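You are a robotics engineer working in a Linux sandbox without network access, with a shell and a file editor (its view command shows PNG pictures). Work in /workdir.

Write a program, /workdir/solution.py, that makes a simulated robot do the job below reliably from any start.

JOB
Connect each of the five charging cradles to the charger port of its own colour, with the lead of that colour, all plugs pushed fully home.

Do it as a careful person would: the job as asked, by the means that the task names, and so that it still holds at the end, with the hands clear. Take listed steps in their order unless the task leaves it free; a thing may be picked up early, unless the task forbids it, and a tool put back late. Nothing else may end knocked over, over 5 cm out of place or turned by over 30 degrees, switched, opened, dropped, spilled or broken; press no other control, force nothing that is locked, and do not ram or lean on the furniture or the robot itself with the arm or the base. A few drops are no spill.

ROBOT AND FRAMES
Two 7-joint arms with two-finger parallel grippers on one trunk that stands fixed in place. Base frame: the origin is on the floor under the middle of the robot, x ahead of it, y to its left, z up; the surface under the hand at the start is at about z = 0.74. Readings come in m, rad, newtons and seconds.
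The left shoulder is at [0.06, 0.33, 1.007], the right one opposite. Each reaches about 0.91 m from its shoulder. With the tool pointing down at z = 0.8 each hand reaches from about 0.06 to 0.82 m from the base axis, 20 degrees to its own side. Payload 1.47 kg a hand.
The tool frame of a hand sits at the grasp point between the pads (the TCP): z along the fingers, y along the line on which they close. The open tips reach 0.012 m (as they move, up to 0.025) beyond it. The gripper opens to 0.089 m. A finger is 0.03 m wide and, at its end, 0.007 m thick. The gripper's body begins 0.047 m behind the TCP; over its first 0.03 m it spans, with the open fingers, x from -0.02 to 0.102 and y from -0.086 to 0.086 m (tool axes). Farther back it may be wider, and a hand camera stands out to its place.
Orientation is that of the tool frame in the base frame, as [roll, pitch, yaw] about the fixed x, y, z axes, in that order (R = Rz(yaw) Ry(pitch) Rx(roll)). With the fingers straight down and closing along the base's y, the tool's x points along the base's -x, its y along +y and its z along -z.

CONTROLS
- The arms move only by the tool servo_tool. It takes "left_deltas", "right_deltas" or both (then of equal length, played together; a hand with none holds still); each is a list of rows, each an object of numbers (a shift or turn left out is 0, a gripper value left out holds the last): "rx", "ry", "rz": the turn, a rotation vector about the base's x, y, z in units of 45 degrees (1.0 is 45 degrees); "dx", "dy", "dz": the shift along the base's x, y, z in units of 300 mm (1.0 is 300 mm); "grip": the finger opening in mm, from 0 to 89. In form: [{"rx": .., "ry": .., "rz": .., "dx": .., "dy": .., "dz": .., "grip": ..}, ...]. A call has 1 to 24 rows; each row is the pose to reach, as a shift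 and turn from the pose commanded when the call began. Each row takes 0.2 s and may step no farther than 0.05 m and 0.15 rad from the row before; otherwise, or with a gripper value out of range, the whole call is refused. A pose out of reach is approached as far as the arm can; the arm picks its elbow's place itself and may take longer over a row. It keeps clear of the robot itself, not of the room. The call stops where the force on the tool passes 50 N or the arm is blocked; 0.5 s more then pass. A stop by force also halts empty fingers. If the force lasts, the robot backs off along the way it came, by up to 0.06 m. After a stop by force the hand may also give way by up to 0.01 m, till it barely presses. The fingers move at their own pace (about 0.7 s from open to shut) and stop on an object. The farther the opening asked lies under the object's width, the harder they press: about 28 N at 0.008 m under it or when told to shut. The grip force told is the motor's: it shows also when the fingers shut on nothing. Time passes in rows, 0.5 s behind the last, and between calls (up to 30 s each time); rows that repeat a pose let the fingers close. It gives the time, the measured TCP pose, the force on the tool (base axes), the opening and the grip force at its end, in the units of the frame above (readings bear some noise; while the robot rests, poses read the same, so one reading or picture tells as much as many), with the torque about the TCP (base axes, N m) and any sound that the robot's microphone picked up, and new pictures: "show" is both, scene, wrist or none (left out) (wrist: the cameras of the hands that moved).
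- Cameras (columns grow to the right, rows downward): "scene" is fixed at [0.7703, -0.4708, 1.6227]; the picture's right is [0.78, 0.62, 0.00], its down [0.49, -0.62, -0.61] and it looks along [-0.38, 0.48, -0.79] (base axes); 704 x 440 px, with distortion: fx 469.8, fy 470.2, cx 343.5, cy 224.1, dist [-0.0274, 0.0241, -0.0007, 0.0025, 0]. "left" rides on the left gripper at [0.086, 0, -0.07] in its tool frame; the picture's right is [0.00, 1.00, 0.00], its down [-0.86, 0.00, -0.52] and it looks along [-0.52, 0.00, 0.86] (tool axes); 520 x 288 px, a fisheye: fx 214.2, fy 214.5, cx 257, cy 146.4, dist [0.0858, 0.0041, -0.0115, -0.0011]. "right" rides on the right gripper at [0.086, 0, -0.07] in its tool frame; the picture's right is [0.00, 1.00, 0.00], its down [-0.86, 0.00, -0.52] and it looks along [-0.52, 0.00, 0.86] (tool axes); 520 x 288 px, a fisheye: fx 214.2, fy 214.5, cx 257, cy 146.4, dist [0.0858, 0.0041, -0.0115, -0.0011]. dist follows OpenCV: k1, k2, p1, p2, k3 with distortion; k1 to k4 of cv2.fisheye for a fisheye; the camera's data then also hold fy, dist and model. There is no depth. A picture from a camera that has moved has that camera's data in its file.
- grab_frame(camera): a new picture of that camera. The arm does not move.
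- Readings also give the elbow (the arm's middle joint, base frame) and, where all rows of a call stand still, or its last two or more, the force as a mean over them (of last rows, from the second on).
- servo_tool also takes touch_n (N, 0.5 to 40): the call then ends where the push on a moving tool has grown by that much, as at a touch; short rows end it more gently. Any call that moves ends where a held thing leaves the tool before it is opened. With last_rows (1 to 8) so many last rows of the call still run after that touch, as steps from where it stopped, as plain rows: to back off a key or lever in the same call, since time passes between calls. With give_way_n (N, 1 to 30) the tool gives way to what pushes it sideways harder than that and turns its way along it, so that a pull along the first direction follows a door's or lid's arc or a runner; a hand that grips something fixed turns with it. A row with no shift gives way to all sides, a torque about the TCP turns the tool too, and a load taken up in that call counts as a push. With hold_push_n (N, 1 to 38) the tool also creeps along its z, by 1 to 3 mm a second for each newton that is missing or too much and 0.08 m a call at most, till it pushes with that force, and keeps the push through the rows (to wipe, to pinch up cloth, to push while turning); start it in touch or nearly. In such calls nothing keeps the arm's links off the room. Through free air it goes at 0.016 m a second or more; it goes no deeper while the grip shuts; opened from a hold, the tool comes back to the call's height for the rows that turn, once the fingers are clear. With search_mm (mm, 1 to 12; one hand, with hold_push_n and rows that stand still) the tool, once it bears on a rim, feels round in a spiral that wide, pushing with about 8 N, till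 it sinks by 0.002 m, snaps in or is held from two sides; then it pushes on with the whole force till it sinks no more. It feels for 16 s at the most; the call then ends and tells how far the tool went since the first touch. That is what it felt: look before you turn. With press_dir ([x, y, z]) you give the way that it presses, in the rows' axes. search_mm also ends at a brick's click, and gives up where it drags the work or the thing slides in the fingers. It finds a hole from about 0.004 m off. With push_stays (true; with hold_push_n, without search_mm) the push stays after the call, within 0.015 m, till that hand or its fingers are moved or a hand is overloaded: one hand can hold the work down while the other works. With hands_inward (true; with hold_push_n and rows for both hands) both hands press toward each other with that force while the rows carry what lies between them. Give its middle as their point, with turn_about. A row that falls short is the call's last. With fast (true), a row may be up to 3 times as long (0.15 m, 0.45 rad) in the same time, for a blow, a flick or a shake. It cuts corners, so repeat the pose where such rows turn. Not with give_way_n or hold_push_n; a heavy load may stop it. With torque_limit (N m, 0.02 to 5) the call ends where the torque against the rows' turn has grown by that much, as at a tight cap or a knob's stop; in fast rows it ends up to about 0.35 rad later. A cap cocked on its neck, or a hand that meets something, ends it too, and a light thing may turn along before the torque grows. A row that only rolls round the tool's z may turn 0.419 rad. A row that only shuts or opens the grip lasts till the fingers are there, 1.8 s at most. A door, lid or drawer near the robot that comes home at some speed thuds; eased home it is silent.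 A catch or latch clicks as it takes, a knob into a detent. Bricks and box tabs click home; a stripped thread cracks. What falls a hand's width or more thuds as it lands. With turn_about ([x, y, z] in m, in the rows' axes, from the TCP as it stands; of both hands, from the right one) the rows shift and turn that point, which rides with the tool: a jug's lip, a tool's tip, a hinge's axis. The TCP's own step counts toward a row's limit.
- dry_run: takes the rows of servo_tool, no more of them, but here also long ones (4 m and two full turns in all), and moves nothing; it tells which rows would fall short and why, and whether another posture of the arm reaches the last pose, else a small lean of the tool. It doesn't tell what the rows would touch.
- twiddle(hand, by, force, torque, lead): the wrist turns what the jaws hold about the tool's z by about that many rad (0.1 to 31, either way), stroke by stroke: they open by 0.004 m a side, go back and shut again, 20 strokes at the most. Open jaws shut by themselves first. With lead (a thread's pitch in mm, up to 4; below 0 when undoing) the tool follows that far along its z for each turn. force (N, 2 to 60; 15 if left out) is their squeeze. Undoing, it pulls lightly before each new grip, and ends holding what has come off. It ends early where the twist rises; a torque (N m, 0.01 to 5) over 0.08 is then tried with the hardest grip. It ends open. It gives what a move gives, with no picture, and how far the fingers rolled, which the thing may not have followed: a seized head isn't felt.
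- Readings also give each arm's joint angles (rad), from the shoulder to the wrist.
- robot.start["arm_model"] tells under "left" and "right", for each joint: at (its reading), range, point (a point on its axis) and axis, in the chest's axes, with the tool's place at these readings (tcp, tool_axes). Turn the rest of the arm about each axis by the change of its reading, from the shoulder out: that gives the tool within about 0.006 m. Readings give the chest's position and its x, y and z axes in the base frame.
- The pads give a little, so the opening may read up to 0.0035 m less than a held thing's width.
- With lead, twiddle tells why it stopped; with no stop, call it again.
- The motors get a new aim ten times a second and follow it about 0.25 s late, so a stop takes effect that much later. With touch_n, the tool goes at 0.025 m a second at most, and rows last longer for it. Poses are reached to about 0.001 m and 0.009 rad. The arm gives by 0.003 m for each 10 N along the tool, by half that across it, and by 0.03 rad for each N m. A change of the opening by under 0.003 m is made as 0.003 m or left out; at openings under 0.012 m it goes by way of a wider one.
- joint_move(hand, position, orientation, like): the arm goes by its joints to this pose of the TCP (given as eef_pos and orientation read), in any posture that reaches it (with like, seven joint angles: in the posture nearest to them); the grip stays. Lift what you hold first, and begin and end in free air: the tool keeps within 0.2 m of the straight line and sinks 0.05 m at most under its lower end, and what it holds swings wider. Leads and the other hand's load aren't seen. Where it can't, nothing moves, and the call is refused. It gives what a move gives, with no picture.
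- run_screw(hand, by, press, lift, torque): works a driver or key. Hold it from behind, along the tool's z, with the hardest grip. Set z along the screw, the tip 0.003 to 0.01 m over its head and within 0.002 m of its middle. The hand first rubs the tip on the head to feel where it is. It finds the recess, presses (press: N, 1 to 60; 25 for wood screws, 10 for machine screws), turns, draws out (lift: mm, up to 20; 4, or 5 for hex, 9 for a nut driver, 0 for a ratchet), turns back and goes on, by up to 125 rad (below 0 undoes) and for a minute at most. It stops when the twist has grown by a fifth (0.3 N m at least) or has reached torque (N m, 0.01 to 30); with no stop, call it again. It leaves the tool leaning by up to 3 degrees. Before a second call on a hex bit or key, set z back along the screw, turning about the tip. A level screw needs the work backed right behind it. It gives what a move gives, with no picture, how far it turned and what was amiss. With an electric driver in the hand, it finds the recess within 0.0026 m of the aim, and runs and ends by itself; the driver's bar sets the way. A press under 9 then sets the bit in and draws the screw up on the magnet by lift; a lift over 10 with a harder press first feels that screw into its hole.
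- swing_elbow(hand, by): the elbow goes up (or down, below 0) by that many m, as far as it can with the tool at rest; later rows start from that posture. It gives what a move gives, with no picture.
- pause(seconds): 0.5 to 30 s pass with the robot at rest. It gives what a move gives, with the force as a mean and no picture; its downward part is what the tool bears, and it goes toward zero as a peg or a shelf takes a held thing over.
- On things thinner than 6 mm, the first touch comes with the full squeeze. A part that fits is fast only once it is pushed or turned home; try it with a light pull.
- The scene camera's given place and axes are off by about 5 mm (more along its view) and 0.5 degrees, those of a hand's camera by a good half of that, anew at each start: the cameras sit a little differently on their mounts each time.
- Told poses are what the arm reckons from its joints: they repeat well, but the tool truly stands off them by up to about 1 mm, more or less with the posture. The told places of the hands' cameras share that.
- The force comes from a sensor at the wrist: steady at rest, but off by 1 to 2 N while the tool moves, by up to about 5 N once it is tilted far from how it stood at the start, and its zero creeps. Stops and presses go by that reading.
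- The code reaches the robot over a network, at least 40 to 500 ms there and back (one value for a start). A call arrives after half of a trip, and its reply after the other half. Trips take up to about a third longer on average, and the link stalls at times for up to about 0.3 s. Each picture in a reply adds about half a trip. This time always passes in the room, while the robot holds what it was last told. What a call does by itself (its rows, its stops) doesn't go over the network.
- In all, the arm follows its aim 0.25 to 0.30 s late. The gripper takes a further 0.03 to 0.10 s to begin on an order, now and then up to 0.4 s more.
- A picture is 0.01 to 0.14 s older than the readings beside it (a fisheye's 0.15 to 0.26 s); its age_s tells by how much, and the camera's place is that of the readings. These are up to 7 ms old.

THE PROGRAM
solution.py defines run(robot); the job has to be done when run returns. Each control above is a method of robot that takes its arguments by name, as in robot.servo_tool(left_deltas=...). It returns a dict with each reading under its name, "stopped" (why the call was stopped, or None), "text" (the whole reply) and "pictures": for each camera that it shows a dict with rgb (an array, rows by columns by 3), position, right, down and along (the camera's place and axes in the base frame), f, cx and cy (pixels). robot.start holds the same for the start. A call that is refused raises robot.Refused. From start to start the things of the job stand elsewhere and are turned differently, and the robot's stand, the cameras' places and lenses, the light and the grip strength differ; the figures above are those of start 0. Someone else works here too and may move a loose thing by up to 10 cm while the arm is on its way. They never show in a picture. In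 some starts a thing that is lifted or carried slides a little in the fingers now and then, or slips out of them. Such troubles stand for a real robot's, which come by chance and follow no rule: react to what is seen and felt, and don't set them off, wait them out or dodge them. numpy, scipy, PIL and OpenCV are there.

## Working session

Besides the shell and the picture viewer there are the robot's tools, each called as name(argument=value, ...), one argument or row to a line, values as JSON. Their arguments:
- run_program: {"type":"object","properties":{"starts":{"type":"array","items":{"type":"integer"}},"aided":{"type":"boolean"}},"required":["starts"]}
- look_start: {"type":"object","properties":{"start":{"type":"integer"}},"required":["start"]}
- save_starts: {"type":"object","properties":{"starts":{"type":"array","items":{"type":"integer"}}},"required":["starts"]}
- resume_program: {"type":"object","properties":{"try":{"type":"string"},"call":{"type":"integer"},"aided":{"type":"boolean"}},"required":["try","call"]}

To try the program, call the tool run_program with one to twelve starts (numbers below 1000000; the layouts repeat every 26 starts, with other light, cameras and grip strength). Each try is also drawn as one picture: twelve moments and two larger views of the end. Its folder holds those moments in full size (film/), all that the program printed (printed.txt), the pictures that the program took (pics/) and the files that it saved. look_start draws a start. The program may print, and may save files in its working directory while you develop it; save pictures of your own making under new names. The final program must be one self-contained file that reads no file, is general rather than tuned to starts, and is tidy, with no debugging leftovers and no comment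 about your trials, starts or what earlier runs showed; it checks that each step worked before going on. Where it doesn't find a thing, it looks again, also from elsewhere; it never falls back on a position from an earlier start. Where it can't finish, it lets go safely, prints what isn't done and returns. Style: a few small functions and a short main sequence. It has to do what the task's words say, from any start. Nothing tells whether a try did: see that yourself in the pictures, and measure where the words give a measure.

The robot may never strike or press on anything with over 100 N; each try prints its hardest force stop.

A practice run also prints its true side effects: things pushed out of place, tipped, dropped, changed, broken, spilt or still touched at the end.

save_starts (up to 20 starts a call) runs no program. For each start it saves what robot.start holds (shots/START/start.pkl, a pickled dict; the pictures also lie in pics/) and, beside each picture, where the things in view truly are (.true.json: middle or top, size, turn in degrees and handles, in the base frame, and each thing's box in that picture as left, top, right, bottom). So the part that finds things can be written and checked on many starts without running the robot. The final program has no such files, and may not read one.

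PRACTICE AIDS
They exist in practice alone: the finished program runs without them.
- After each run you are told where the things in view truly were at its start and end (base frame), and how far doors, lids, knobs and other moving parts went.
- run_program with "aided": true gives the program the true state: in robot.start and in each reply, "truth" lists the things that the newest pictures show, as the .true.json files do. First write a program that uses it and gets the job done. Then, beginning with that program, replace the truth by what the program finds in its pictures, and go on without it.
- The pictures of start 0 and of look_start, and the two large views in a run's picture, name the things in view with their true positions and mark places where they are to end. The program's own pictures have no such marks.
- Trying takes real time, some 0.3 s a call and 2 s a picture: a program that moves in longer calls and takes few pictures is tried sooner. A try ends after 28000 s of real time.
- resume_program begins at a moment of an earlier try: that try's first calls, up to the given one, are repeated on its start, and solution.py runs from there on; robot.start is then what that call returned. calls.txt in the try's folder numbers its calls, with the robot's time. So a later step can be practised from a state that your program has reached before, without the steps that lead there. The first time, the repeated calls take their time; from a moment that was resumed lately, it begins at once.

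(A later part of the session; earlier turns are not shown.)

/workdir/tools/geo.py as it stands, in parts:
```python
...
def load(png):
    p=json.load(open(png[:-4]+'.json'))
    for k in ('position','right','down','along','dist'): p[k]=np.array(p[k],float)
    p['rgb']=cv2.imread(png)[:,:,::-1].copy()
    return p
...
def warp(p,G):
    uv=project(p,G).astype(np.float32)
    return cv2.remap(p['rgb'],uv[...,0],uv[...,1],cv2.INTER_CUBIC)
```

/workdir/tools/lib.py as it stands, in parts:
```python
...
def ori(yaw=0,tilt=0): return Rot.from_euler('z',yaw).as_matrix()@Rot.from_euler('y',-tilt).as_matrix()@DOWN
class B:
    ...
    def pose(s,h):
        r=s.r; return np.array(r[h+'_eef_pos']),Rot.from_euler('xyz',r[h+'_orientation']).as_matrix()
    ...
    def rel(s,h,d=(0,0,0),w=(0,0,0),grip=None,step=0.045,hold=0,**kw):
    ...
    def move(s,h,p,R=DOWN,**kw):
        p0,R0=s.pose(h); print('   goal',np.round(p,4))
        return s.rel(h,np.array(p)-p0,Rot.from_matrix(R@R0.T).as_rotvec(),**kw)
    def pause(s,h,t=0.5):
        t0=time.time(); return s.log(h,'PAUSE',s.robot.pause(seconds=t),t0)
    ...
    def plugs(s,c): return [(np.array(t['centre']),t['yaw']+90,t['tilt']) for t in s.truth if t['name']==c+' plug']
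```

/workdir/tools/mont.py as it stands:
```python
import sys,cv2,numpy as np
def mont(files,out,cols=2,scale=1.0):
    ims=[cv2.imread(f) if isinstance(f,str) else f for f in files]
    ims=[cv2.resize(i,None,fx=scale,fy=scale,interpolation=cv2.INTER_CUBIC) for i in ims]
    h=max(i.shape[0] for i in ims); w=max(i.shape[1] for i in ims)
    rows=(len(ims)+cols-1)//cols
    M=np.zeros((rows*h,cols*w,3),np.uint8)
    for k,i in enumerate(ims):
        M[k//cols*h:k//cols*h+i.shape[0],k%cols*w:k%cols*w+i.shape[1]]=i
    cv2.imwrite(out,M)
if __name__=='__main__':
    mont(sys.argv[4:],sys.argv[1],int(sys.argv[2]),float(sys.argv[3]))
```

```bash
cd /workdir; head -34 runs/004_start0/printed.txt | cut -c1-330; ls runs/004_start0/pics | grep png | tr '\n' ' '
```

```text
   goal [0.6  0.21 0.82]
REL [ 0.1523 -0.031  -0.1905] {} left -> [0.5994, 0.2102, 0.8199] [-3.14, -0.002, -3.141] F [0.0, -0.3, 0.1] T [0.05, 0.0, 0.02] w 0.0235 0.0 None 1.9 wall 0.6 []
PAUSE left -> [0.5995, 0.2099, 0.8199] [-3.14, 0.002, -3.141] F [0.4, 0.0, 0.4] T [0.01, 0.06, 0.01] w 0.0235 0.1 None 3.3 wall 0.3 []
PAUSE left -> [0.5995, 0.2099, 0.8199] [-3.14, 0.002, -3.141] F [0.3, 0.0, 0.4] T [0.0, 0.05, 0.01] w 0.0235 0.0 None 6.2 wall 0.6 []
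   goal [0.6  0.26 0.82]
REL [0.0005 0.0501 0.0001] {} left -> [0.6003, 0.2603, 0.8202] [3.14, 0.002, 3.14] F [0.1, 0.1, 0.4] T [-0.01, 0.02, 0.01] w 0.0235 0.0 None 7.6 wall 0.4 []
PAUSE left -> [0.6002, 0.2598, 0.82] [-3.142, 0.0, -3.141] F [0.1, -0.1, 0.3] T [0.01, 0.02, 0.0] w 0.0235 0.0 None 9.0 wall 0.3 []
   goal [0.6  0.21 0.82]
REL [-0.0002 -0.0498  0.    ] {} left -> [0.5997, 0.2105, 0.8202] [3.14, 0.0, -3.141] F [0.3, 0.2, -0.2] T [-0.01, 0.06, 0.0] w 0.0235 0.0 None 10.3 wall 0.3 []
PAUSE left -> [0.5995, 0.2101, 0.8201] [-3.142, 0.0, 3.14] F [0.0, -0.1, -0.1] T [0.0, 0.01, 0.0] w 0.0235 0.1 None 11.7 wall 0.3 []
   goal [0.6   0.21  0.775]
REL [ 0.0005 -0.0001 -0.0451] {} left -> [0.6007, 0.2102, 0.7755] [-3.142, 0.002, 3.14] F [0.2, -0.1, 1.0] T [0.02, 0.02, 0.0] w 0.0235 0.0 None 13.0 wall 0.3 []
REL [ 0.    0.   -0.02] {'touch_n': 3} left -> [0.6011, 0.2101, 0.7653] [-3.142, 0.0, 3.14] F [0.0, -0.2, 0.3] T [0.03, 0.01, 0.0] w 0.0235 0.1 stopped in row 7 (left hand): the force on the tool changed by as much as was asked; the commanded pose now lies on the row's line, as far along as the tool got 15.0 wall 0.5 ["stopped i
PAUSE left -> [0.6011, 0.2101, 0.7653] [-3.142, 0.0, 3.14] F [0.0, -0.3, 0.2] T [0.02, 0.0, 0.0] w 0.0235 0.0 None 16.2 wall 0.3 []
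REL [0.   0.   0.03] {} left -> [0.6003, 0.21, 0.7953] [-3.142, 0.002, 3.14] F [0.2, -0.3, 0.5] T [0.04, 0.03, 0.01] w 0.0235 0.1 None 17.2 wall 0.3 []
   goal [0.5553 0.1266 0.8   ]
REL [-0.045  -0.0834  0.0047] {} left -> [0.5555, 0.1263, 0.8003] [3.14, -0.002, 2.813] F [0.1, -0.1, 0.4] T [0.01, 0.02, 0.01] w 0.0235 0.1 None 18.7 wall 1.0 []
   goal [0.5553 0.1266 0.7675]
REL [-0.0002  0.0003 -0.0328] {} left -> [0.5553, 0.127, 0.7667] [-3.141, -0.001, 2.807] F [-0.1, -0.1, -0.2] T [0.01, -0.01, 0.01] w 0.0235 0.0 None 20.4 wall 1.0 []
REL [0. 0. 0.] {} left -> [0.5552, 0.1269, 0.7667] [-3.141, -0.001, 2.807] F [-0.1, -0.1, -0.2] T [0.01, -0.01, 0.01] w 0.0119 27.6 None 21.6 wall 1.0 []
   goal [0.5553 0.1266 0.7965]
REL [ 0.0001 -0.0003  0.0298] {} left -> [0.5551, 0.1267, 0.7969] [-3.141, -0.001, 2.807] F [0.1, 0.0, 0.4] T [0.0, 0.02, 0.0] w 0.0119 28.0 None 23.1 wall 2.2 []
[(array([0.56 , 0.125, 0.776]), -19.0, 90), (array([0.54 , 0.083, 0.746]), -22.0, 90)]
   goal [0.62   0.21   0.7965]
REL [ 0.0649  0.0833 -0.0004] {} left -> [0.6206, 0.2099, 0.7967] [-3.142, 0.0, -3.14] F [-0.1, 0.1, 0.6] T [-0.02, 0.0, 0.01] w 0.0119 27.7 None 25.4 wall 3.2 []
[(array([0.626, 0.21 , 0.776]), 0.0, 90), (array([0.543, 0.081, 0.746]), -17.0, 90)]
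   goal [0.632  0.21   0.7965]
REL [ 0.0114  0.0001 -0.0002] {} left -> [0.6318, 0.2102, 0.7961] [-3.14, 0.0, -3.14] F [0.1, 0.0, 0.2] T [0.0, 0.02, 0.0] w 0.0119 27.9 None 26.6 wall 1.4 []
[(array([0.637, 0.21 , 0.776]), 0.0, 90), (array([0.543, 0.08 , 0.746]), -17.0, 90)]
REL [0.002 0.    0.   ] {'touch_n': 25} left -> [0.6337, 0.21, 0.7963] [-3.14, 0.0, -3.14] F [-0.1, -0.2, 0.4] T [0.03, 0.0, 0.01] w 0.0119 28.3 None 27.9 wall 1.3 []
[(array([0.639, 0.21 , 0.776]), 0.0, 90), (array([0.543, 0.08 , 0.746]), -17.0, 90)]
REL [0.002 0.    0.   ] {'touch_n': 25} left -> [0.6354, 0.2102, 0.7965] [-3.14, -0.002, -3.142] F [-1.8, -0.6, 0.8] T [0.02, -0.03, 0.0] w 0.0119 28.4 None 29.3 wall 1.3 []
[(array([0.641, 0.21 , 0.776]), 0.0, 90), (array([0.543, 0.08 , 0.746]), -17.0, 90)]
REL [0.002 0.    0.   ] {'touch_n': 25} left -> [0.6366, 0.2103, 0.7964] [3.142, -0.004, -3.14] F [-3.5, 0.2, 0.9] T [-0.02, -0.04, 0.01] w 0.0119 28.0 None 30.6 wall 1.3 []
000_left.png 000_right.png 000_scene.png 002_left.png 004_left.png 007_left.png 009_left.png 011_left.png 013_left.png 016_left.png 022_left.png 023_left.png 024_left.png 025_left.png 025_scene.png 026_left.png 026_scene.png 027_left.png 028_left.png 029_left.png 030_left.png 032_left.png 033_left.png 034_left.png 035_left.png 037_left.png 038_left.png 039_left.png 040_left.png 042_left.png 042_scene.png 
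```

```bash
cd /workdir; python3 - <<'E'
import sys; sys.path.insert(0,'tools')
from geo import *
from mont import mont
d='runs/004_start0/pics/'
ims=[cv2.imread(d+f'{i:03d}_left.png')[130:288,170:350] for i in (22,23,24,25,26,27,29,33,37,39,40,42)]
mont(ims,'v/a.png',4,2.6)
ys=np.arange(0.225,0.195,-0.0001); zs=np.arange(0.79,0.76,-0.0001)
G=np.stack(np.broadcast_arrays(0.663,ys[None,:],zs[:,None]),-1)
o=[]
for i in (2,4,7,9,11,13,16):
    p=load(d+f'{i:03d}_left.png'); w=warp(p,G)[:,:,::-1].copy(); cv2.drawMarker(w,(150,140),(255,255,255),cv2.MARKER_CROSS,20); o.append(w); print(i,p['position'],p['right'],p['age_s'])
mont(o,'v/b.png',4,1)
E
```

```text
2 [0.5134 0.2092 0.8891] [-6.e-04  1.e+00 -8.e-04] 0.189
4 [0.5134 0.2091 0.8894] [-6.0e-04  1.0e+00 -1.5e-03] 0.189
7 [0.5134 0.2091 0.8894] [-6.0e-04  1.0e+00 -1.5e-03] 0.195
9 [0.5141 0.2595 0.8896] [0.0011 1.     0.0011] 0.185
11 [0.5142 0.2593 0.8896] [9.0e-04 1.0e+00 1.1e-03] 0.185
13 [0.5135 0.2092 0.8897] [0.0011 1.     0.0011] 0.195
16 [0.5135 0.2096 0.8898] [8.e-04 1.e+00 8.e-04] 0.185
```

View /workdir/v/a.png

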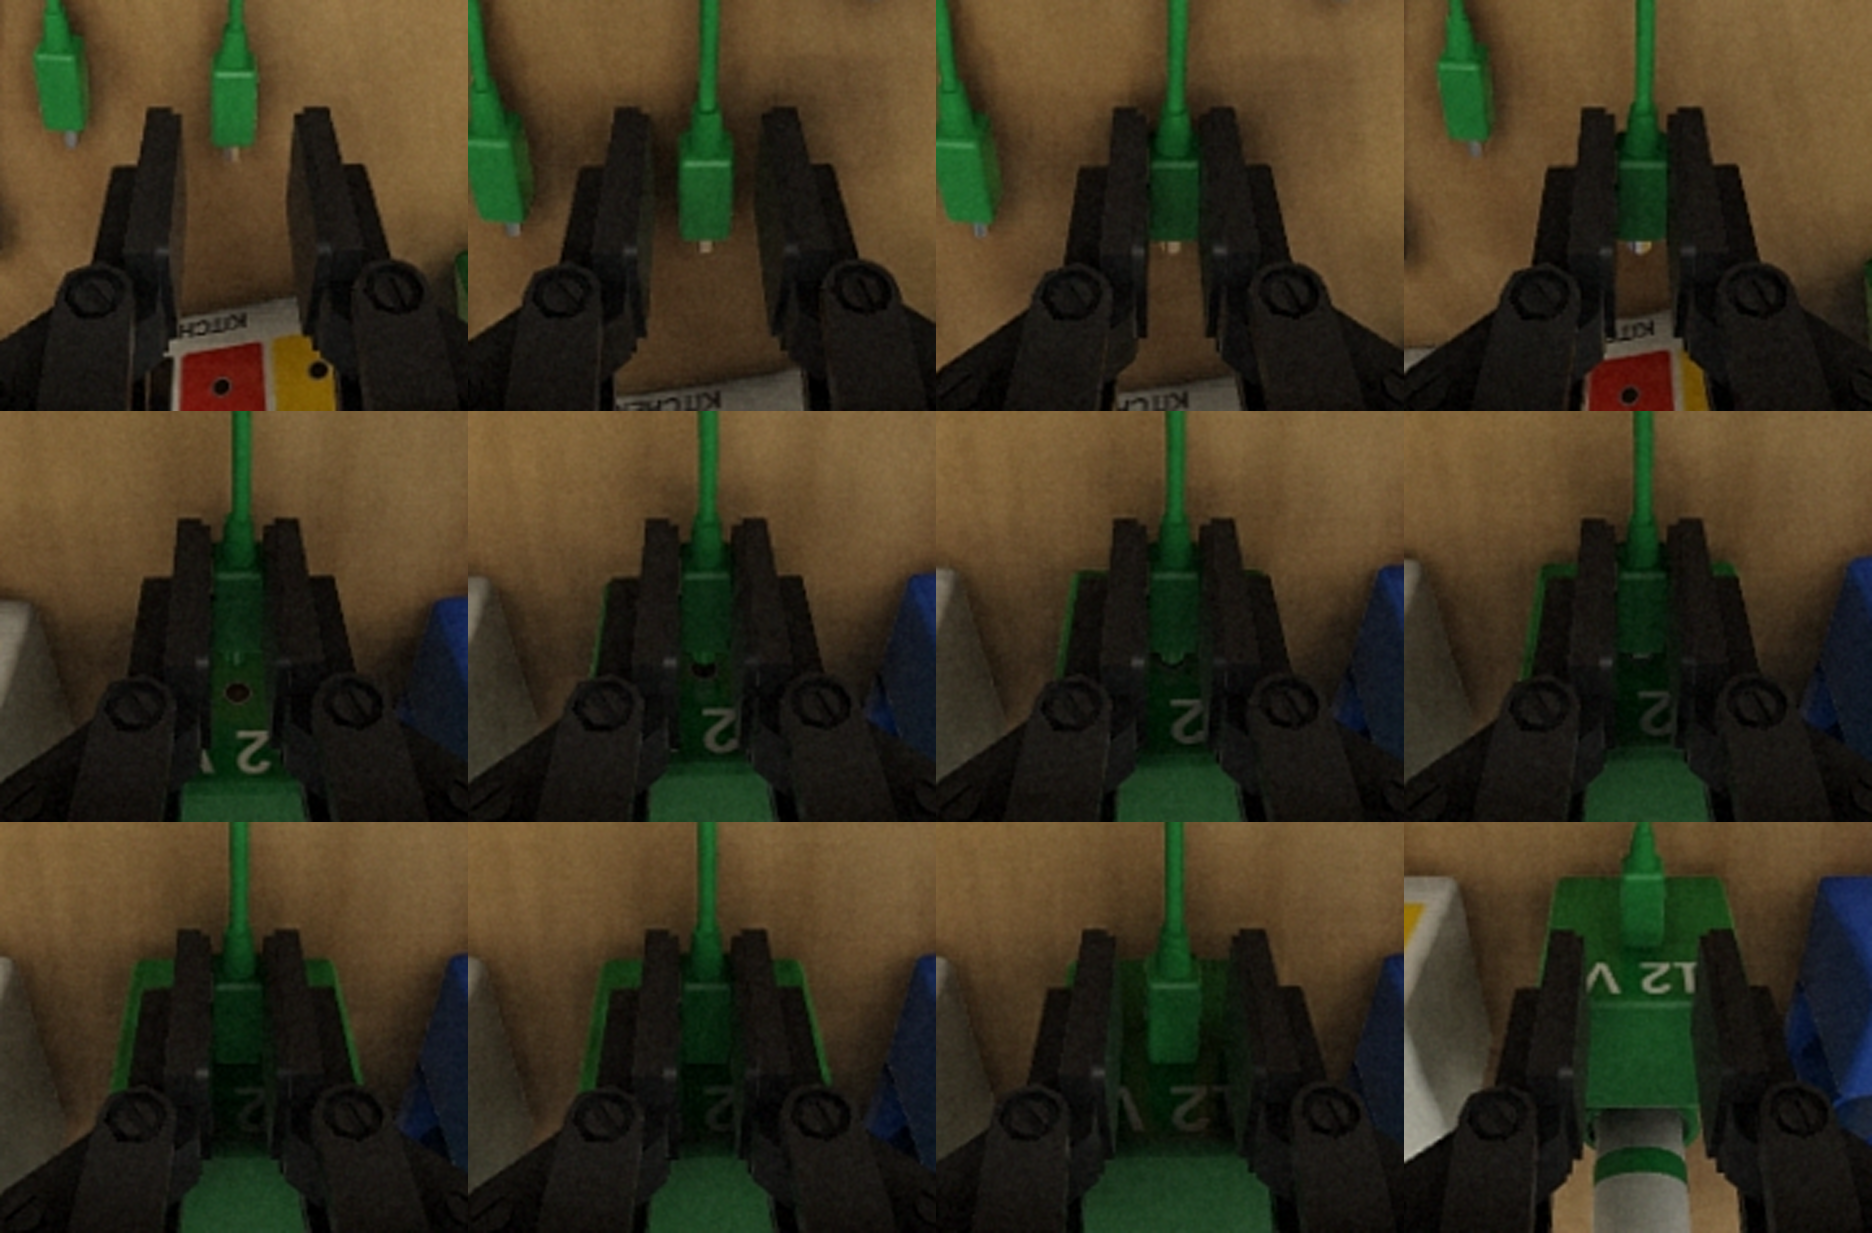

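View /workdir/v/b.png

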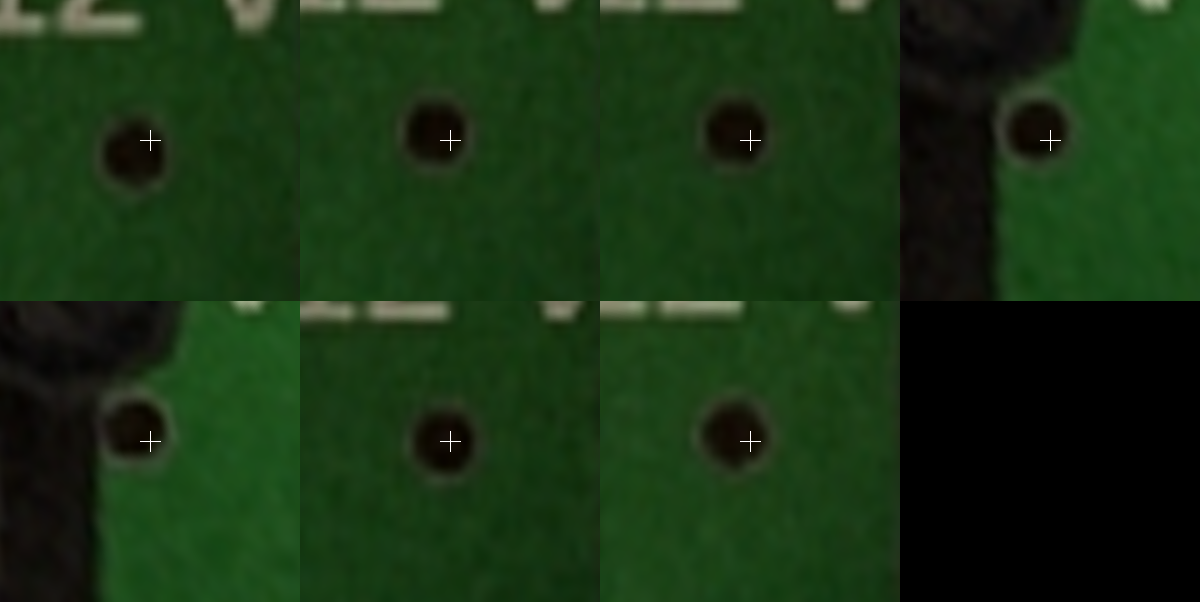

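```bash
cd /workdir; cat > solution.py <<'E'
import sys; sys.path.insert(0,'/workdir/tools')
from lib import *
def run(robot):
    b=B(robot); h='left'; T=np.radians(12)
    b.move(h,[0.60,0.21,0.82],ori(0,T),grip=24)
    b.move(h,[0.60,0.21,0.778],ori(0,T))
    b.rel(h,[0,0,-0.02],touch_n=3,step=0.002)
    z0=b.r['left_eef_pos'][2]
    b.rel(h,[0,0,0.03])
    c,yaw,_=max(b.plugs('green'),key=lambda p:p[0][1]); yaw=np.radians(yaw); u=np.array([np.cos(yaw),np.sin(yaw),0])
    g=c-0.010*u
    b.move(h,[g[0],g[1],0.80],ori(yaw,T),show='wrist',hold=1)
    b.move(h,[g[0],g[1],z0+0.001],ori(yaw,T),show='wrist',hold=1,step=0.01)
    b.rel(h,grip=0,show='wrist')
    zg=b.r['left_eef_pos'][2]+0.030
    b.move(h,[g[0],g[1],zg],ori(yaw,T),show='wrist',hold=1,step=0.01)
    b.move(h,[0.615,0.21,zg],ori(0,T),show='wrist',hold=1,step=0.02)
    for dy,dz in [(0,0),(1,0),(1.5,0),(2,0),(2.5,0),(3,0),(-1.5,0),(-2,0),(-2.5,0),(0,1.5),(0,2),(0,2.5),(0,-1.5),(0,-2),(0,-2.5)]:
        print('OFFSET',dy,dz)
        for k in range(2): b.move(h,[0.625,0.21+dy/1e3,zg+dz/1e3],ori(0,T),hold=2)
        b.rel(h,[0.012,0,0],touch_n=6,step=0.001,show='wrist'); print(b.plugs('green')[0])
        b.rel(h,[-0.012,0,0],step=0.003)
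    for k in range(2): b.move(h,[0.628,0.213,zg+0.002],ori(0,T),hold=2)
    b.rel(h,hold=3,hold_push_n=22,search_mm=5,press_dir=[1,0,0],show='wrist'); print(b.plugs('green')[0])
    b.pause(h)
    for i in range(14):
        b.rel(h,[-0.001,0,0],hold=2,show='wrist');print(b.plugs('green')[0])
E
```

```text
(no output)
```

run_program(
  starts=[0],
  aided=true,
)

```text
start 0: the program ran to its end; ended at 147 s after 87 calls; force stops 0; side effects: ch green lead a is still touched; picture: runs/005_start0/film.png
truly, at the start (base frame, m): red lead middle [0.391, 0.233, 0.744]; red plug middle [0.507, 0.182, 0.746], turned -125.0 degrees; red plug middle [0.478, 0.143, 0.746], turned -124.0 degrees; blue lead middle [0.447, -0.294, 0.742]; blue plug middle [0.549, -0.221, 0.746], turned -65.0 degrees; blue plug middle [0.569, -0.265, 0.746], turned -65.0 degrees; green lead middle [0.435, 0.146, 0.743]; green plug middle [0.56, 0.125, 0.746], turned -109.0 degrees; green plug middle [0.54, 0.083, 0.746], turned -112.0 degrees; yellow lead middle [0.372, 0.307, 0.743]; yellow plug middle [0.472, 0.385, 0.746], turned -62.0 degrees; yellow plug middle [0.492, 0.341, 0.746], turned -65.0 degrees; black lead middle [0.474, 0.069, 0.743]; black plug middle [0.589, 0.021, 0.746], turned -122.0 degrees; black plug middle [0.563, -0.02, 0.746], turned -123.0 degrees; electric corkscrew middle [0.756, 0.21, 0.824], turned -90.0 degrees
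truly, at the end (base frame, m): red lead middle [0.391, 0.233, 0.744]; red plug middle [0.507, 0.182, 0.746], turned -125.0 degrees; red plug middle [0.479, 0.144, 0.746], turned -126.0 degrees; blue lead middle [0.447, -0.294, 0.742]; blue plug middle [0.549, -0.221, 0.746], turned -65.0 degrees; blue plug middle [0.569, -0.265, 0.746], turned -65.0 degrees; green lead middle [0.478, 0.179, 0.755]; green plug middle [0.632, 0.21, 0.78], turned -90.0 degrees; green plug middle [0.543, 0.08, 0.746], turned -106.0 degrees; yellow lead middle [0.372, 0.307, 0.743]; yellow plug middle [0.472, 0.385, 0.746], turned -62.0 degrees; yellow plug middle [0.492, 0.341, 0.746], turned -65.0 degrees; black lead middle [0.474, 0.07, 0.743]; black plug middle [0.589, 0.021, 0.746], turned -122.0 degrees; black plug middle [0.563, -0.02, 0.746], turned -123.0 degrees; electric corkscrew middle [0.756, 0.21, 0.824], turned -90.0 degrees
.0119 28.0 None 131.1 wall 1.2 []
(array([0.645, 0.21 , 0.781]), 0.0, 77)
REL [-0.001  0.     0.   ] {} left -> [0.6396, 0.2107, 0.8052] [-3.124, 0.049, -3.141] F [4.5, -0.2, -2.0] T [0.01, -0.15, -0.01] w 0.0119 27.3 None 132.5 wall 1.2 []
(array([0.645, 0.21 , 0.78 ]), 0.0, 77)
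REL [-0.001  0.     0.   ] {} left -> [0.6394, 0.2108, 0.8052] [-3.124, 0.052, 3.142] F [7.7, -0.8, -3.5] T [0.0, -0.2, -0.01] w 0.0119 28.4 None 133.9 wall 1.1 []
(array([0.645, 0.21 , 0.78 ]), 0.0, 77)
REL [-0.001  0.     0.   ] {} left -> [0.6389, 0.2107, 0.8053] [-3.122, 0.05, 3.141] F [7.6, -0.7, -3.3] T [-0.03, -0.17, -0.03] w 0.0119 28.2 None 135.2 wall 1.2 []
(array([0.645, 0.21 , 0.781]), 0.0, 77)
REL [-0.001  0.     0.   ] {} left -> [0.634, 0.2106, 0.8055] [-3.124, 0.04, 3.14] F [0.4, -0.3, 0.2] T [0.04, 0.09, 0.0] w 0.0119 27.7 None 136.6 wall 1.6 []
(array([0.639, 0.21 , 0.781]), 0.0, 77)
REL [-0.001  0.     0.   ] {} left -> [0.634, 0.2106, 0.8055] [-3.124, 0.04, 3.142] F [0.4, -0.3, 0.2] T [0.04, 0.08, 0.01] w 0.0119 28.3 None 137.9 wall 1.0 []
(array([0.639, 0.21 , 0.78 ]), 0.0, 77)
REL [-0.001  0.     0.   ] {} left -> [0.6325, 0.2108, 0.8055] [-3.124, 0.04, 3.142] F [0.4, -0.2, -0.3] T [0.03, 0.06, 0.01] w 0.0119 27.9 None 139.2 wall 1.2 []
(array([0.638, 0.21 , 0.78 ]), 0.0, 77)
REL [-0.001  0.     0.   ] {} left -> [0.6311, 0.2108, 0.805] [-3.124, 0.04, 3.142] F [0.2, -0.1, -0.2] T [0.01, 0.04, 0.0] w 0.0119 27.8 None 140.6 wall 1.1 []
(array([0.637, 0.21 , 0.78 ]), 0.0, 77)
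REL [-0.001  0.     0.   ] {} left -> [0.6301, 0.2103, 0.8052] [-3.124, 0.04, 3.14] F [0.3, -0.3, -0.2] T [0.04, 0.04, 0.01] w 0.0119 27.7 None 141.9 wall 1.0 []
(array([0.636, 0.21 , 0.78 ]), 0.0, 77)
REL [-0.001  0.     0.   ] {} left -> [0.6297, 0.211, 0.8049] [-3.124, 0.04, 3.142] F [0.3, -0.5, -0.4] T [0.07, 0.06, 0.0] w 0.0119 27.5 None 143.3 wall 1.1 []
(array([0.635, 0.211, 0.78 ]), 0.0, 77)
REL [-0.001  0.     0.   ] {} left -> [0.6289, 0.2102, 0.8051] [-3.124, 0.04, 3.142] F [0.3, -0.1, -0.1] T [0.02, 0.05, 0.0] w 0.0119 27.8 None 144.6 wall 1.2 []
(array([0.634, 0.21 , 0.78 ]), 0.0, 77)
REL [-0.001  0.     0.   ] {} left -> [0.6276, 0.2107, 0.805] [-3.124, 0.04, 3.142] F [0.5, -0.3, -0.1] T [0.05, 0.08, 0.0] w 0.0119 28.3 None 146.0 wall 1.2 []
(array([0.633, 0.21 , 0.78 ]), 0.0, 77)
REL [-0.001  0.     0.   ] {} left -> [0.6262, 0.2106, 0.805] [-3.124, 0.04, 3.142] F [0.6, -0.4, 0.1] T [0.06, 0.1, 0.0] w 0.0119 28.3 None 147.3 wall 1.3 []
(array([0.632, 0.21 , 0.78 ]), 0.0, 77)
```

```bash
cd /workdir; d=$(ls -d runs/* | tail -1); grep -v goal $d/printed.txt | grep -v "^REL \[.*\] {} left -> \[0.62[45]" | sed 's/the force on the tool changed.*tool got//; s/\["stopped.*//' | cut -c1-420
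```

```text
REL [ 0.1523 -0.031  -0.1905] {} left -> [0.5999, 0.2103, 0.8202] [3.14, 0.211, 3.14] F [0.0, -0.1, 0.3] T [0.02, 0.02, 0.02] w 0.0235 0.1 None 2.7 wall 0.8 []
REL [ 0.0001 -0.0003 -0.0422] {} left -> [0.6011, 0.209, 0.7797] [-3.142, 0.213, -3.141] F [-0.3, -0.9, 0.5] T [0.12, -0.02, 0.03] w 0.0235 0.0 None 3.6 wall 0.3 []
REL [ 0.    0.   -0.02] {'touch_n': 3} left -> [0.6, 0.2107, 0.7679] [3.142, 0.206, -3.14] F [0.1, -0.3, 0.5] T [0.05, 0.03, 0.01] w 0.0235 0.0 stopped in row 7 (left hand): "]
REL [0.   0.   0.03] {} left -> [0.6001, 0.2095, 0.7968] [3.142, 0.206, -3.14] F [-0.2, -0.4, 0.5] T [0.06, -0.01, 0.02] w 0.0235 0.0 None 7.3 wall 0.7 []
REL [-0.0496 -0.0812  0.0032] {} left -> [0.5505, 0.1281, 0.8001] [-3.142, 0.211, 2.812] F [0.0, 0.0, 0.5] T [0.0, 0.02, 0.0] w 0.0235 0.0 None 8.8 wall 0.9 []
REL [ 0.      0.0002 -0.0312] {} left -> [0.5505, 0.1282, 0.7696] [3.141, 0.21, 2.807] F [0.2, -0.2, 0.2] T [0.03, 0.04, 0.01] w 0.0235 0.0 None 10.5 wall 0.8 []
REL [0. 0. 0.] {} left -> [0.5503, 0.1282, 0.7695] [3.141, 0.21, 2.807] F [0.3, -0.1, 0.3] T [0.01, 0.07, 0.0] w 0.0119 28.0 None 11.7 wall 0.9 []
REL [0.0002 0.0001 0.03  ] {} left -> [0.5503, 0.1288, 0.7992] [3.141, 0.21, 2.807] F [0.1, 0.1, 0.2] T [0.0, 0.03, 0.0] w 0.0119 28.0 None 13.4 wall 1.8 []
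REL [0.0647 0.0812 0.0003] {} left -> [0.6154, 0.2094, 0.7996] [-3.138, 0.208, -3.138] F [-0.3, -0.4, 0.0] T [0.04, -0.03, 0.02] w 0.0119 28.3 None 15.5 wall 2.6 []
OFFSET 0 0
REL [0.012 0.    0.   ] {'touch_n': 6} left -> [0.6325, 0.2102, 0.7995] [3.137, 0.202, 3.14] F [-1.7, 0.6, 0.2] T [0.02, -0.01, 0.04] w 0.0119 27.8 stopped in row 12 (left hand): "]
(array([0.643, 0.21 , 0.776]), 0.0, 90)
REL [-0.012  0.     0.   ] {} left -> [0.6213, 0.2097, 0.8002] [3.137, 0.216, 3.14] F [-0.3, 0.0, -0.1] T [-0.02, -0.03, 0.01] w 0.0119 27.5 None 22.9 wall 1.4 []
OFFSET 1 0
REL [0.012 0.    0.   ] {'touch_n': 6} left -> [0.6325, 0.2103, 0.7996] [-3.14, 0.207, 3.14] F [-1.6, -0.5, -0.1] T [-0.02, 0.03, 0.0] w 0.0119 28.4 stopped in row 11 (left hand): "]
(array([0.643, 0.21 , 0.776]), 0.0, 90)
REL [-0.012  0.     0.   ] {} left -> [0.6209, 0.2113, 0.7997] [3.142, 0.209, 3.14] F [-0.1, 0.1, 0.0] T [-0.02, -0.01, 0.0] w 0.0119 27.7 None 29.8 wall 1.5 []
OFFSET 1.5 0
REL [0.012 0.    0.   ] {'touch_n': 6} left -> [0.6324, 0.2101, 0.7994] [3.138, 0.21, -3.142] F [-1.5, 0.3, 0.7] T [-0.04, 0.02, 0.0] w 0.0119 27.8 stopped in row 12 (left hand): "]
(array([0.642, 0.21 , 0.776]), 0.0, 90)
REL [-0.012  0.     0.   ] {} left -> [0.6209, 0.2112, 0.8004] [3.138, 0.21, -3.142] F [0.1, -0.1, -0.5] T [0.02, 0.0, 0.02] w 0.0119 28.5 None 36.9 wall 1.3 []
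OFFSET 2 0
REL [0.012 0.    0.   ] {'touch_n': 6} left -> [0.6315, 0.2105, 0.7993] [-3.136, 0.21, 3.14] F [-1.6, -1.6, 0.2] T [-0.03, 0.02, -0.04] w 0.0119 28.2 stopped in row 11 (left hand): "]
(array([0.642, 0.21 , 0.776]), 0.0, 90)
REL [-0.012  0.     0.   ] {} left -> [0.6205, 0.2124, 0.7996] [-3.136, 0.209, -3.136] F [-0.2, 0.4, -0.1] T [-0.06, 0.0, 0.01] w 0.0119 28.2 None 43.9 wall 1.2 []
OFFSET 2.5 0
REL [0.012 0.    0.   ] {'touch_n': 6} left -> [0.6305, 0.2103, 0.7993] [3.137, 0.209, -3.141] F [-0.6, -2.4, -0.6] T [-0.05, 0.04, -0.08] w 0.0119 27.5 stopped in row 8 (left hand): "]
(array([0.641, 0.21 , 0.776]), 0.0, 90)
REL [-0.012  0.     0.   ] {} left -> [0.6188, 0.2121, 0.7992] [3.135, 0.211, -3.138] F [0.1, 0.1, -0.1] T [-0.01, 0.03, 0.01] w 0.0119 28.3 None 50.2 wall 1.2 []
OFFSET 3 0
REL [0.012 0.    0.   ] {'touch_n': 6} left -> [0.6305, 0.2103, 0.7995] [3.136, 0.206, 3.14] F [0.1, 0.0, 0.0] T [0.02, 0.06, 0.02] w 0.0119 27.8 stopped in row 9 (left hand): "]
(array([0.641, 0.21 , 0.776]), 0.0, 90)
REL [-0.012  0.     0.   ] {} left -> [0.6186, 0.2093, 0.7992] [3.136, 0.206, 3.14] F [-0.1, 0.0, -0.1] T [0.0, 0.0, 0.01] w 0.0119 28.1 None 56.8 wall 1.2 []
OFFSET -1.5 0
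REL [0.012 0.    0.   ] {'touch_n': 6} left -> [0.6327, 0.2096, 0.7994] [3.138, 0.206, -3.135] F [-1.6, 2.1, 0.2] T [0.01, 0.02, 0.08] w 0.0119 27.7 stopped in row 11 (left hand): "]
(array([0.643, 0.21 , 0.776]), 0.0, 90)
REL [-0.012  0.     0.   ] {} left -> [0.6207, 0.2079, 0.7995] [3.138, 0.208, 3.14] F [0.1, 0.2, -0.1] T [-0.03, 0.03, 0.0] w 0.0119 27.8 None 63.8 wall 1.3 []
OFFSET -2 0
REL [0.012 0.    0.   ] {'touch_n': 6} left -> [0.6314, 0.2098, 0.7995] [3.136, 0.206, 3.141] F [-0.9, 2.0, -0.2] T [0.07, 0.01, 0.09] w 0.0119 27.6 stopped in row 9 (left hand): "]
(array([0.641, 0.21 , 0.776]), 0.0, 90)
REL [-0.012  0.     0.   ] {} left -> [0.6194, 0.2081, 0.7996] [3.138, 0.206, 3.14] F [0.0, -0.3, 0.0] T [0.03, 0.03, 0.01] w 0.0119 27.4 None 70.5 wall 1.7 []
OFFSET -2.5 0
REL [0.012 0.    0.   ] {'touch_n': 6} left -> [0.6302, 0.2074, 0.7987] [-3.138, 0.208, 3.14] F [-0.7, 0.2, -0.2] T [0.0, 0.0, -0.01] w 0.0119 27.7 stopped in row 9 (left hand): "]
(array([0.64 , 0.207, 0.776]), 0.0, 90)
REL [-0.012  0.     0.   ] {} left -> [0.6181, 0.2071, 0.7999] [-3.138, 0.209, 3.14] F [0.2, 0.0, -0.3] T [0.01, 0.03, 0.0] w 0.0119 28.7 None 77.0 wall 1.2 []
OFFSET 0 1.5
REL [0.012 0.    0.   ] {'touch_n': 6} left -> [0.6304, 0.2098, 0.7997] [3.133, 0.208, -3.136] F [-0.8, -0.7, -1.3] T [0.04, 0.06, 0.01] w 0.0119 28.0 stopped in row 10 (left hand): "]
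(array([0.64 , 0.21 , 0.776]), 0.0, 89)
REL [-0.012  0.     0.   ] {} left -> [0.6191, 0.2101, 0.8017] [3.131, 0.209, -3.136] F [0.0, 0.0, -0.3] T [0.0, 0.01, 0.0] w 0.0119 28.0 None 83.7 wall 1.4 []
OFFSET 0 2
REL [0.012 0.    0.   ] {'touch_n': 6} left -> [0.6303, 0.2101, 0.801] [-3.138, 0.208, 3.14] F [-0.1, 0.2, -0.7] T [-0.03, 0.03, -0.01] w 0.0119 28.3 stopped in row 8 (left hand): "]
(array([0.64 , 0.21 , 0.778]), 0.0, 88)
REL [-0.012  0.     0.   ] {} left -> [0.6189, 0.21, 0.802] [-3.138, 0.208, 3.14] F [0.1, 0.2, -0.4] T [-0.02, 0.02, 0.0] w 0.0119 27.9 None 90.1 wall 1.4 []
OFFSET 0 2.5
REL [0.012 0.    0.   ] {'touch_n': 6} left -> [0.6329, 0.2103, 0.8011] [-3.14, 0.2, 3.14] F [-1.4, 0.2, 0.3] T [-0.02, 0.03, 0.01] w 0.0119 27.4 stopped in row 12 (left hand): "]
(array([0.642, 0.21 , 0.778]), 0.0, 86)
REL [-0.012  0.     0.   ] {} left -> [0.6213, 0.2104, 0.8024] [3.138, 0.208, 3.138] F [0.4, 0.1, 0.3] T [-0.01, 0.06, -0.01] w 0.0119 28.1 None 97.4 wall 1.2 []
OFFSET 0 -1.5
REL [0.012 0.    0.   ] {'touch_n': 6} left -> [0.631, 0.2098, 0.7981] [3.138, 0.208, 3.14] F [0.0, 0.1, -0.3] T [-0.02, 0.01, 0.0] w 0.0119 27.6 stopped in row 10 (left hand): "]
(array([0.64 , 0.21 , 0.775]), 0.0, 86)
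REL [-0.012  0.     0.   ] {} left -> [0.6194, 0.21, 0.7979] [3.138, 0.208, 3.138] F [0.1, 0.0, -0.1] T [0.01, 0.03, 0.0] w 0.0119 28.1 None 104.1 wall 1.2 []
OFFSET 0 -2
REL [0.012 0.    0.   ] {'touch_n': 6} left -> [0.6312, 0.2099, 0.7984] [3.138, 0.208, -3.135] F [-0.5, 0.0, 0.6] T [0.02, 0.02, 0.01] w 0.0119 27.7 stopped in row 9 (left hand): "]
(array([0.641, 0.21 , 0.775]), 0.0, 86)
REL [-0.012  0.     0.   ] {} left -> [0.6192, 0.2103, 0.7979] [3.138, 0.208, -3.135] F [0.1, -0.2, 0.0] T [0.03, 0.02, 0.01] w 0.0119 28.4 None 111.0 wall 1.3 []
OFFSET 0 -2.5
REL [0.012 0.    0.   ] {'touch_n': 6} left -> [0.6311, 0.2096, 0.7962] [3.136, 0.201, 3.138] F [-0.5, 0.2, 0.1] T [-0.03, 0.02, -0.01] w 0.0119 27.6 stopped in row 11 (left hand): "]
(array([0.64 , 0.21 , 0.772]), 0.0, 86)
REL [-0.012  0.     0.   ] {} left -> [0.6191, 0.2106, 0.797] [3.136, 0.213, 3.138] F [0.0, -0.3, -0.2] T [0.04, 0.02, 0.02] w 0.0119 27.5 None 117.8 wall 1.3 []
REL [0.0089 0.0024 0.0045] {} left -> [0.6279, 0.2127, 0.8018] [-3.14, 0.206, 3.14] F [-0.1, -0.1, -0.3] T [0.02, 0.01, 0.0] w 0.0119 27.4 None 119.1 wall 1.0 []
REL [ 0.0001  0.0003 -0.0003] {} left -> [0.6278, 0.2126, 0.8018] [-3.14, 0.206, 3.138] F [-0.1, -0.1, -0.2] T [0.02, 0.0, 0.0] w 0.0119 28.1 None 120.4 wall 0.5 []
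REL [0. 0. 0.] {'hold_push_n': 22, 'search_mm': 5, 'press_dir': [1, 0, 0]} left -> [0.6399, 0.2107, 0.8054] [-3.124, 0.042, 3.141] F [-1.5, -0.2, 0.7] T [0.0, -0.03, -0.01] w 0.0119 28.0 stopped in row 4 (left hand): it sank and bears again, or is held from two sides; the commanded pose is now the measured one 127.3 wall 5.9 ['the left tool went since the first touch: [0.0071, 0.0002, 0.0042]', 'stopped in row 4 (lef
(array([0.645, 0.21 , 0.781]), 0.0, 77)
PAUSE left -> [0.6398, 0.2107, 0.8054] [-3.124, 0.044, -3.142] F [-1.0, 0.0, 0.2] T [0.01, -0.06, 0.02] w 0.0119 27.6 None 128.5 wall 0.7 []
REL [-0.001  0.     0.   ] {} left -> [0.6398, 0.2107, 0.8054] [-3.124, 0.044, -3.142] F [-1.1, 0.1, 0.4] T [0.01, -0.07, 0.01] w 0.0119 27.5 None 129.8 wall 1.1 []
(array([0.645, 0.21 , 0.781]), 0.0, 77)
REL [-0.001  0.     0.   ] {} left -> [0.6397, 0.2108, 0.8053] [-3.124, 0.047, -3.141] F [2.7, -0.4, -1.2] T [-0.02, -0.13, 0.0] w 0.0119 28.0 None 131.1 wall 1.2 []
(array([0.645, 0.21 , 0.781]), 0.0, 77)
REL [-0.001  0.     0.   ] {} left -> [0.6396, 0.2107, 0.8052] [-3.124, 0.049, -3.141] F [4.5, -0.2, -2.0] T [0.01, -0.15, -0.01] w 0.0119 27.3 None 132.5 wall 1.2 []
(array([0.645, 0.21 , 0.78 ]), 0.0, 77)
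REL [-0.001  0.     0.   ] {} left -> [0.6394, 0.2108, 0.8052] [-3.124, 0.052, 3.142] F [7.7, -0.8, -3.5] T [0.0, -0.2, -0.01] w 0.0119 28.4 None 133.9 wall 1.1 []
(array([0.645, 0.21 , 0.78 ]), 0.0, 77)
REL [-0.001  0.     0.   ] {} left -> [0.6389, 0.2107, 0.8053] [-3.122, 0.05, 3.141] F [7.6, -0.7, -3.3] T [-0.03, -0.17, -0.03] w 0.0119 28.2 None 135.2 wall 1.2 []
(array([0.645, 0.21 , 0.781]), 0.0, 77)
REL [-0.001  0.     0.   ] {} left -> [0.634, 0.2106, 0.8055] [-3.124, 0.04, 3.14] F [0.4, -0.3, 0.2] T [0.04, 0.09, 0.0] w 0.0119 27.7 None 136.6 wall 1.6 []
(array([0.639, 0.21 , 0.781]), 0.0, 77)
REL [-0.001  0.     0.   ] {} left -> [0.634, 0.2106, 0.8055] [-3.124, 0.04, 3.142] F [0.4, -0.3, 0.2] T [0.04, 0.08, 0.01] w 0.0119 28.3 None 137.9 wall 1.0 []
(array([0.639, 0.21 , 0.78 ]), 0.0, 77)
REL [-0.001  0.     0.   ] {} left -> [0.6325, 0.2108, 0.8055] [-3.124, 0.04, 3.142] F [0.4, -0.2, -0.3] T [0.03, 0.06, 0.01] w 0.0119 27.9 None 139.2 wall 1.2 []
(array([0.638, 0.21 , 0.78 ]), 0.0, 77)
REL [-0.001  0.     0.   ] {} left -> [0.6311, 0.2108, 0.805] [-3.124, 0.04, 3.142] F [0.2, -0.1, -0.2] T [0.01, 0.04, 0.0] w 0.0119 27.8 None 140.6 wall 1.1 []
(array([0.637, 0.21 , 0.78 ]), 0.0, 77)
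REL [-0.001  0.     0.   ] {} left -> [0.6301, 0.2103, 0.8052] [-3.124, 0.04, 3.14] F [0.3, -0.3, -0.2] T [0.04, 0.04, 0.01] w 0.0119 27.7 None 141.9 wall 1.0 []
(array([0.636, 0.21 , 0.78 ]), 0.0, 77)
REL [-0.001  0.     0.   ] {} left -> [0.6297, 0.211, 0.8049] [-3.124, 0.04, 3.142] F [0.3, -0.5, -0.4] T [0.07, 0.06, 0.0] w 0.0119 27.5 None 143.3 wall 1.1 []
(array([0.635, 0.211, 0.78 ]), 0.0, 77)
REL [-0.001  0.     0.   ] {} left -> [0.6289, 0.2102, 0.8051] [-3.124, 0.04, 3.142] F [0.3, -0.1, -0.1] T [0.02, 0.05, 0.0] w 0.0119 27.8 None 144.6 wall 1.2 []
(array([0.634, 0.21 , 0.78 ]), 0.0, 77)
REL [-0.001  0.     0.   ] {} left -> [0.6276, 0.2107, 0.805] [-3.124, 0.04, 3.142] F [0.5, -0.3, -0.1] T [0.05, 0.08, 0.0] w 0.0119 28.3 None 146.0 wall 1.2 []
(array([0.633, 0.21 , 0.78 ]), 0.0, 77)
REL [-0.001  0.     0.   ] {} left -> [0.6262, 0.2106, 0.805] [-3.124, 0.04, 3.142] F [0.6, -0.4, 0.1] T [0.06, 0.1, 0.0] w 0.0119 28.3 None 147.3 wall 1.3 []
(array([0.632, 0.21 , 0.78 ]), 0.0, 77)
```

```bash
cd /workdir; cat > solution.py <<'E'
import sys; sys.path.insert(0,'/workdir/tools')
from lib import *
import re
def row(d,w): return dict(zip(('dx','dy','dz','rx','ry','rz'),map(float,np.r_[np.array(d)/0.3,np.array(w)/(np.pi/4)])))
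def run(robot):
    b=B(robot); T=np.radians(12)
    b.move('right',[0.35,-0.45,0.95],ori(0,T))
    h='left'
    b.move(h,[0.5,0.2,0.85],ori(0,T))
    p0,R0=b.pose(h)
    for x in (0.40,0.5,0.6,0.70):
        for y in (-0.25,-0.15,-0.08,0,0.1,0.2,0.3,0.4,0.5):
            out=[]
            for sg in (-1,1):
                rows=[row(np.array([x,y,0.78])-p0,[0,0,sg*np.radians(8*i)]) for i in range(23)]
                t=time.time()
                r=robot.dry_run(left_deltas=rows)
                m=re.search(r'row (\d+)[^(]*\((.{0,50})',r['text'])
                out.append((sg*8*(int(m.group(1))-1),m.group(2)) if m else r['text'])
            print(x,y,out,round(time.time()-t,1))
E
```

```text
(no output)
```

run_program(
  starts=[0],
)

```text
start 0: the program ran to its end; ended at 15 s after 74 calls; force stops 0; side effects: none; picture: runs/006_start0/film.png
truly, at the start (base frame, m): red lead middle [0.391, 0.233, 0.744]; red plug middle [0.507, 0.182, 0.746], turned -125.0 degrees; red plug middle [0.478, 0.143, 0.746], turned -124.0 degrees; blue lead middle [0.447, -0.294, 0.742]; blue plug middle [0.549, -0.221, 0.746], turned -65.0 degrees; blue plug middle [0.569, -0.265, 0.746], turned -65.0 degrees; green lead middle [0.435, 0.146, 0.743]; green plug middle [0.56, 0.125, 0.746], turned -109.0 degrees; green plug middle [0.54, 0.083, 0.746], turned -112.0 degrees; yellow lead middle [0.372, 0.307, 0.743]; yellow plug middle [0.472, 0.385, 0.746], turned -62.0 degrees; yellow plug middle [0.492, 0.341, 0.746], turned -65.0 degrees; black lead middle [0.474, 0.069, 0.743]; black plug middle [0.589, 0.021, 0.746], turned -122.0 degrees; black plug middle [0.563, -0.02, 0.746], turned -123.0 degrees; electric corkscrew middle [0.756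, 0.21, 0.824], turned -90.0 degrees
truly, at the end (base frame, m): red lead middle [0.391, 0.233, 0.744]; red plug middle [0.507, 0.182, 0.746], turned -125.0 degrees; red plug middle [0.478, 0.143, 0.746], turned -124.0 degrees; blue lead middle [0.447, -0.294, 0.742]; blue plug middle [0.549, -0.221, 0.746], turned -65.0 degrees; blue plug middle [0.569, -0.265, 0.746], turned -65.0 degrees; green lead middle [0.435, 0.146, 0.743]; green plug middle [0.56, 0.125, 0.746], turned -109.0 degrees; green plug middle [0.54, 0.083, 0.746], turned -112.0 degrees; yellow lead middle [0.372, 0.307, 0.743]; yellow plug middle [0.472, 0.385, 0.746], turned -62.0 degrees; yellow plug middle [0.492, 0.341, 0.746], turned -65.0 degrees; black lead middle [0.474, 0.069, 0.743]; black plug middle [0.589, 0.021, 0.746], turned -122.0 degrees; black plug middle [0.563, -0.02, 0.746], turned -123.0 degrees; electric corkscrew middle [0.756, 0.21, 0.824], turned -90.0 degrees
oulder);'), 'every row is in reach'] 0.1
0.5 0.2 [(-64, 'row 9: joint 7 at its end (1 is at the shoulder); '), 'every row is in reach'] 0.1
0.5 0.3 [(-56, 'row 8: joint 7 at its end (1 is at the shoulder); '), 'every row is in reach'] 0.1
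0.5 0.4 [(-40, 'row 6: joint 7 at its end (1 is at the shoulder); '), 'every row is in reach'] 0.1
0.5 0.5 [(-24, 'row 4: joint 7 at its end (1 is at the shoulder); '), 'every row is in reach'] 0.1
0.6 -0.25 [(0, 'row 1: the arm is stretched; short by 0.039 m and '), (0, 'row 1: the arm is stretched; short by 0.039 m and ')] 0.5
0.6 -0.15 [(-72, 'row 10: joint 7 at its end (1 is at the shoulder);'), (56, 'row 8: the arm is stretched; short by 0.001 m and ')] 0.5
0.6 -0.08 [(-72, 'row 10: joint 7 at its end (1 is at the shoulder);'), (120, 'row 16: the arm is stretched; short by 0.001 m and')] 1.0
0.6 0 [(-72, 'row 10: joint 7 at its end (1 is at the shoulder);'), 'every row is in reach'] 0.1
0.6 0.1 [(-64, 'row 9: joint 7 at its end (1 is at the shoulder); '), 'every row is in reach'] 0.1
0.6 0.2 [(-56, 'row 8: joint 7 at its end (1 is at the shoulder); '), 'every row is in reach'] 0.1
0.6 0.3 [(-48, 'row 7: joint 7 at its end (1 is at the shoulder); '), 'every row is in reach'] 0.1
0.6 0.4 [(-40, 'row 6: joint 7 at its end (1 is at the shoulder); '), 'every row is in reach'] 0.1
0.6 0.5 [(-24, 'row 4: joint 7 at its end (1 is at the shoulder); '), 'every row is in reach'] 0.2
0.7 -0.25 [(0, 'row 1: the arm is stretched; short by 0.112 m and '), (0, 'row 1: the arm is stretched; short by 0.112 m and ')] 0.4
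0.7 -0.15 [(0, 'row 1: the arm is stretched; short by 0.039 m and '), (0, 'row 1: the arm is stretched; short by 0.039 m and ')] 0.4
0.7 -0.08 [(-56, 'row 8: joint 7 at its end (1 is at the shoulder); '), (24, 'row 4: the arm is stretched; short by 0.002 m and ')] 0.5
0.7 0 [(-56, 'row 8: joint 7 at its end (1 is at the shoulder); '), (72, 'row 10: the arm is stretched; short by 0.002 m and')] 0.4
0.7 0.1 [(-56, 'row 8: joint 7 at its end (1 is at the shoulder); '), (136, 'row 18: the arm is stretched; short by 0.001 m and')] 0.6
0.7 0.2 [(-48, 'row 7: joint 7 at its end (1 is at the shoulder); '), 'every row is in reach'] 0.1
0.7 0.3 [(-40, 'row 6: joint 7 at its end (1 is at the shoulder); '), 'every row is in reach'] 0.1
0.7 0.4 [(-32, 'row 5: joint 7 at its end (1 is at the shoulder); '), 'every row is in reach'] 0.1
0.7 0.5 [(-24, 'row 4: joint 7 at its end (1 is at the shoulder); '), 'every row is in reach'] 0.1
```

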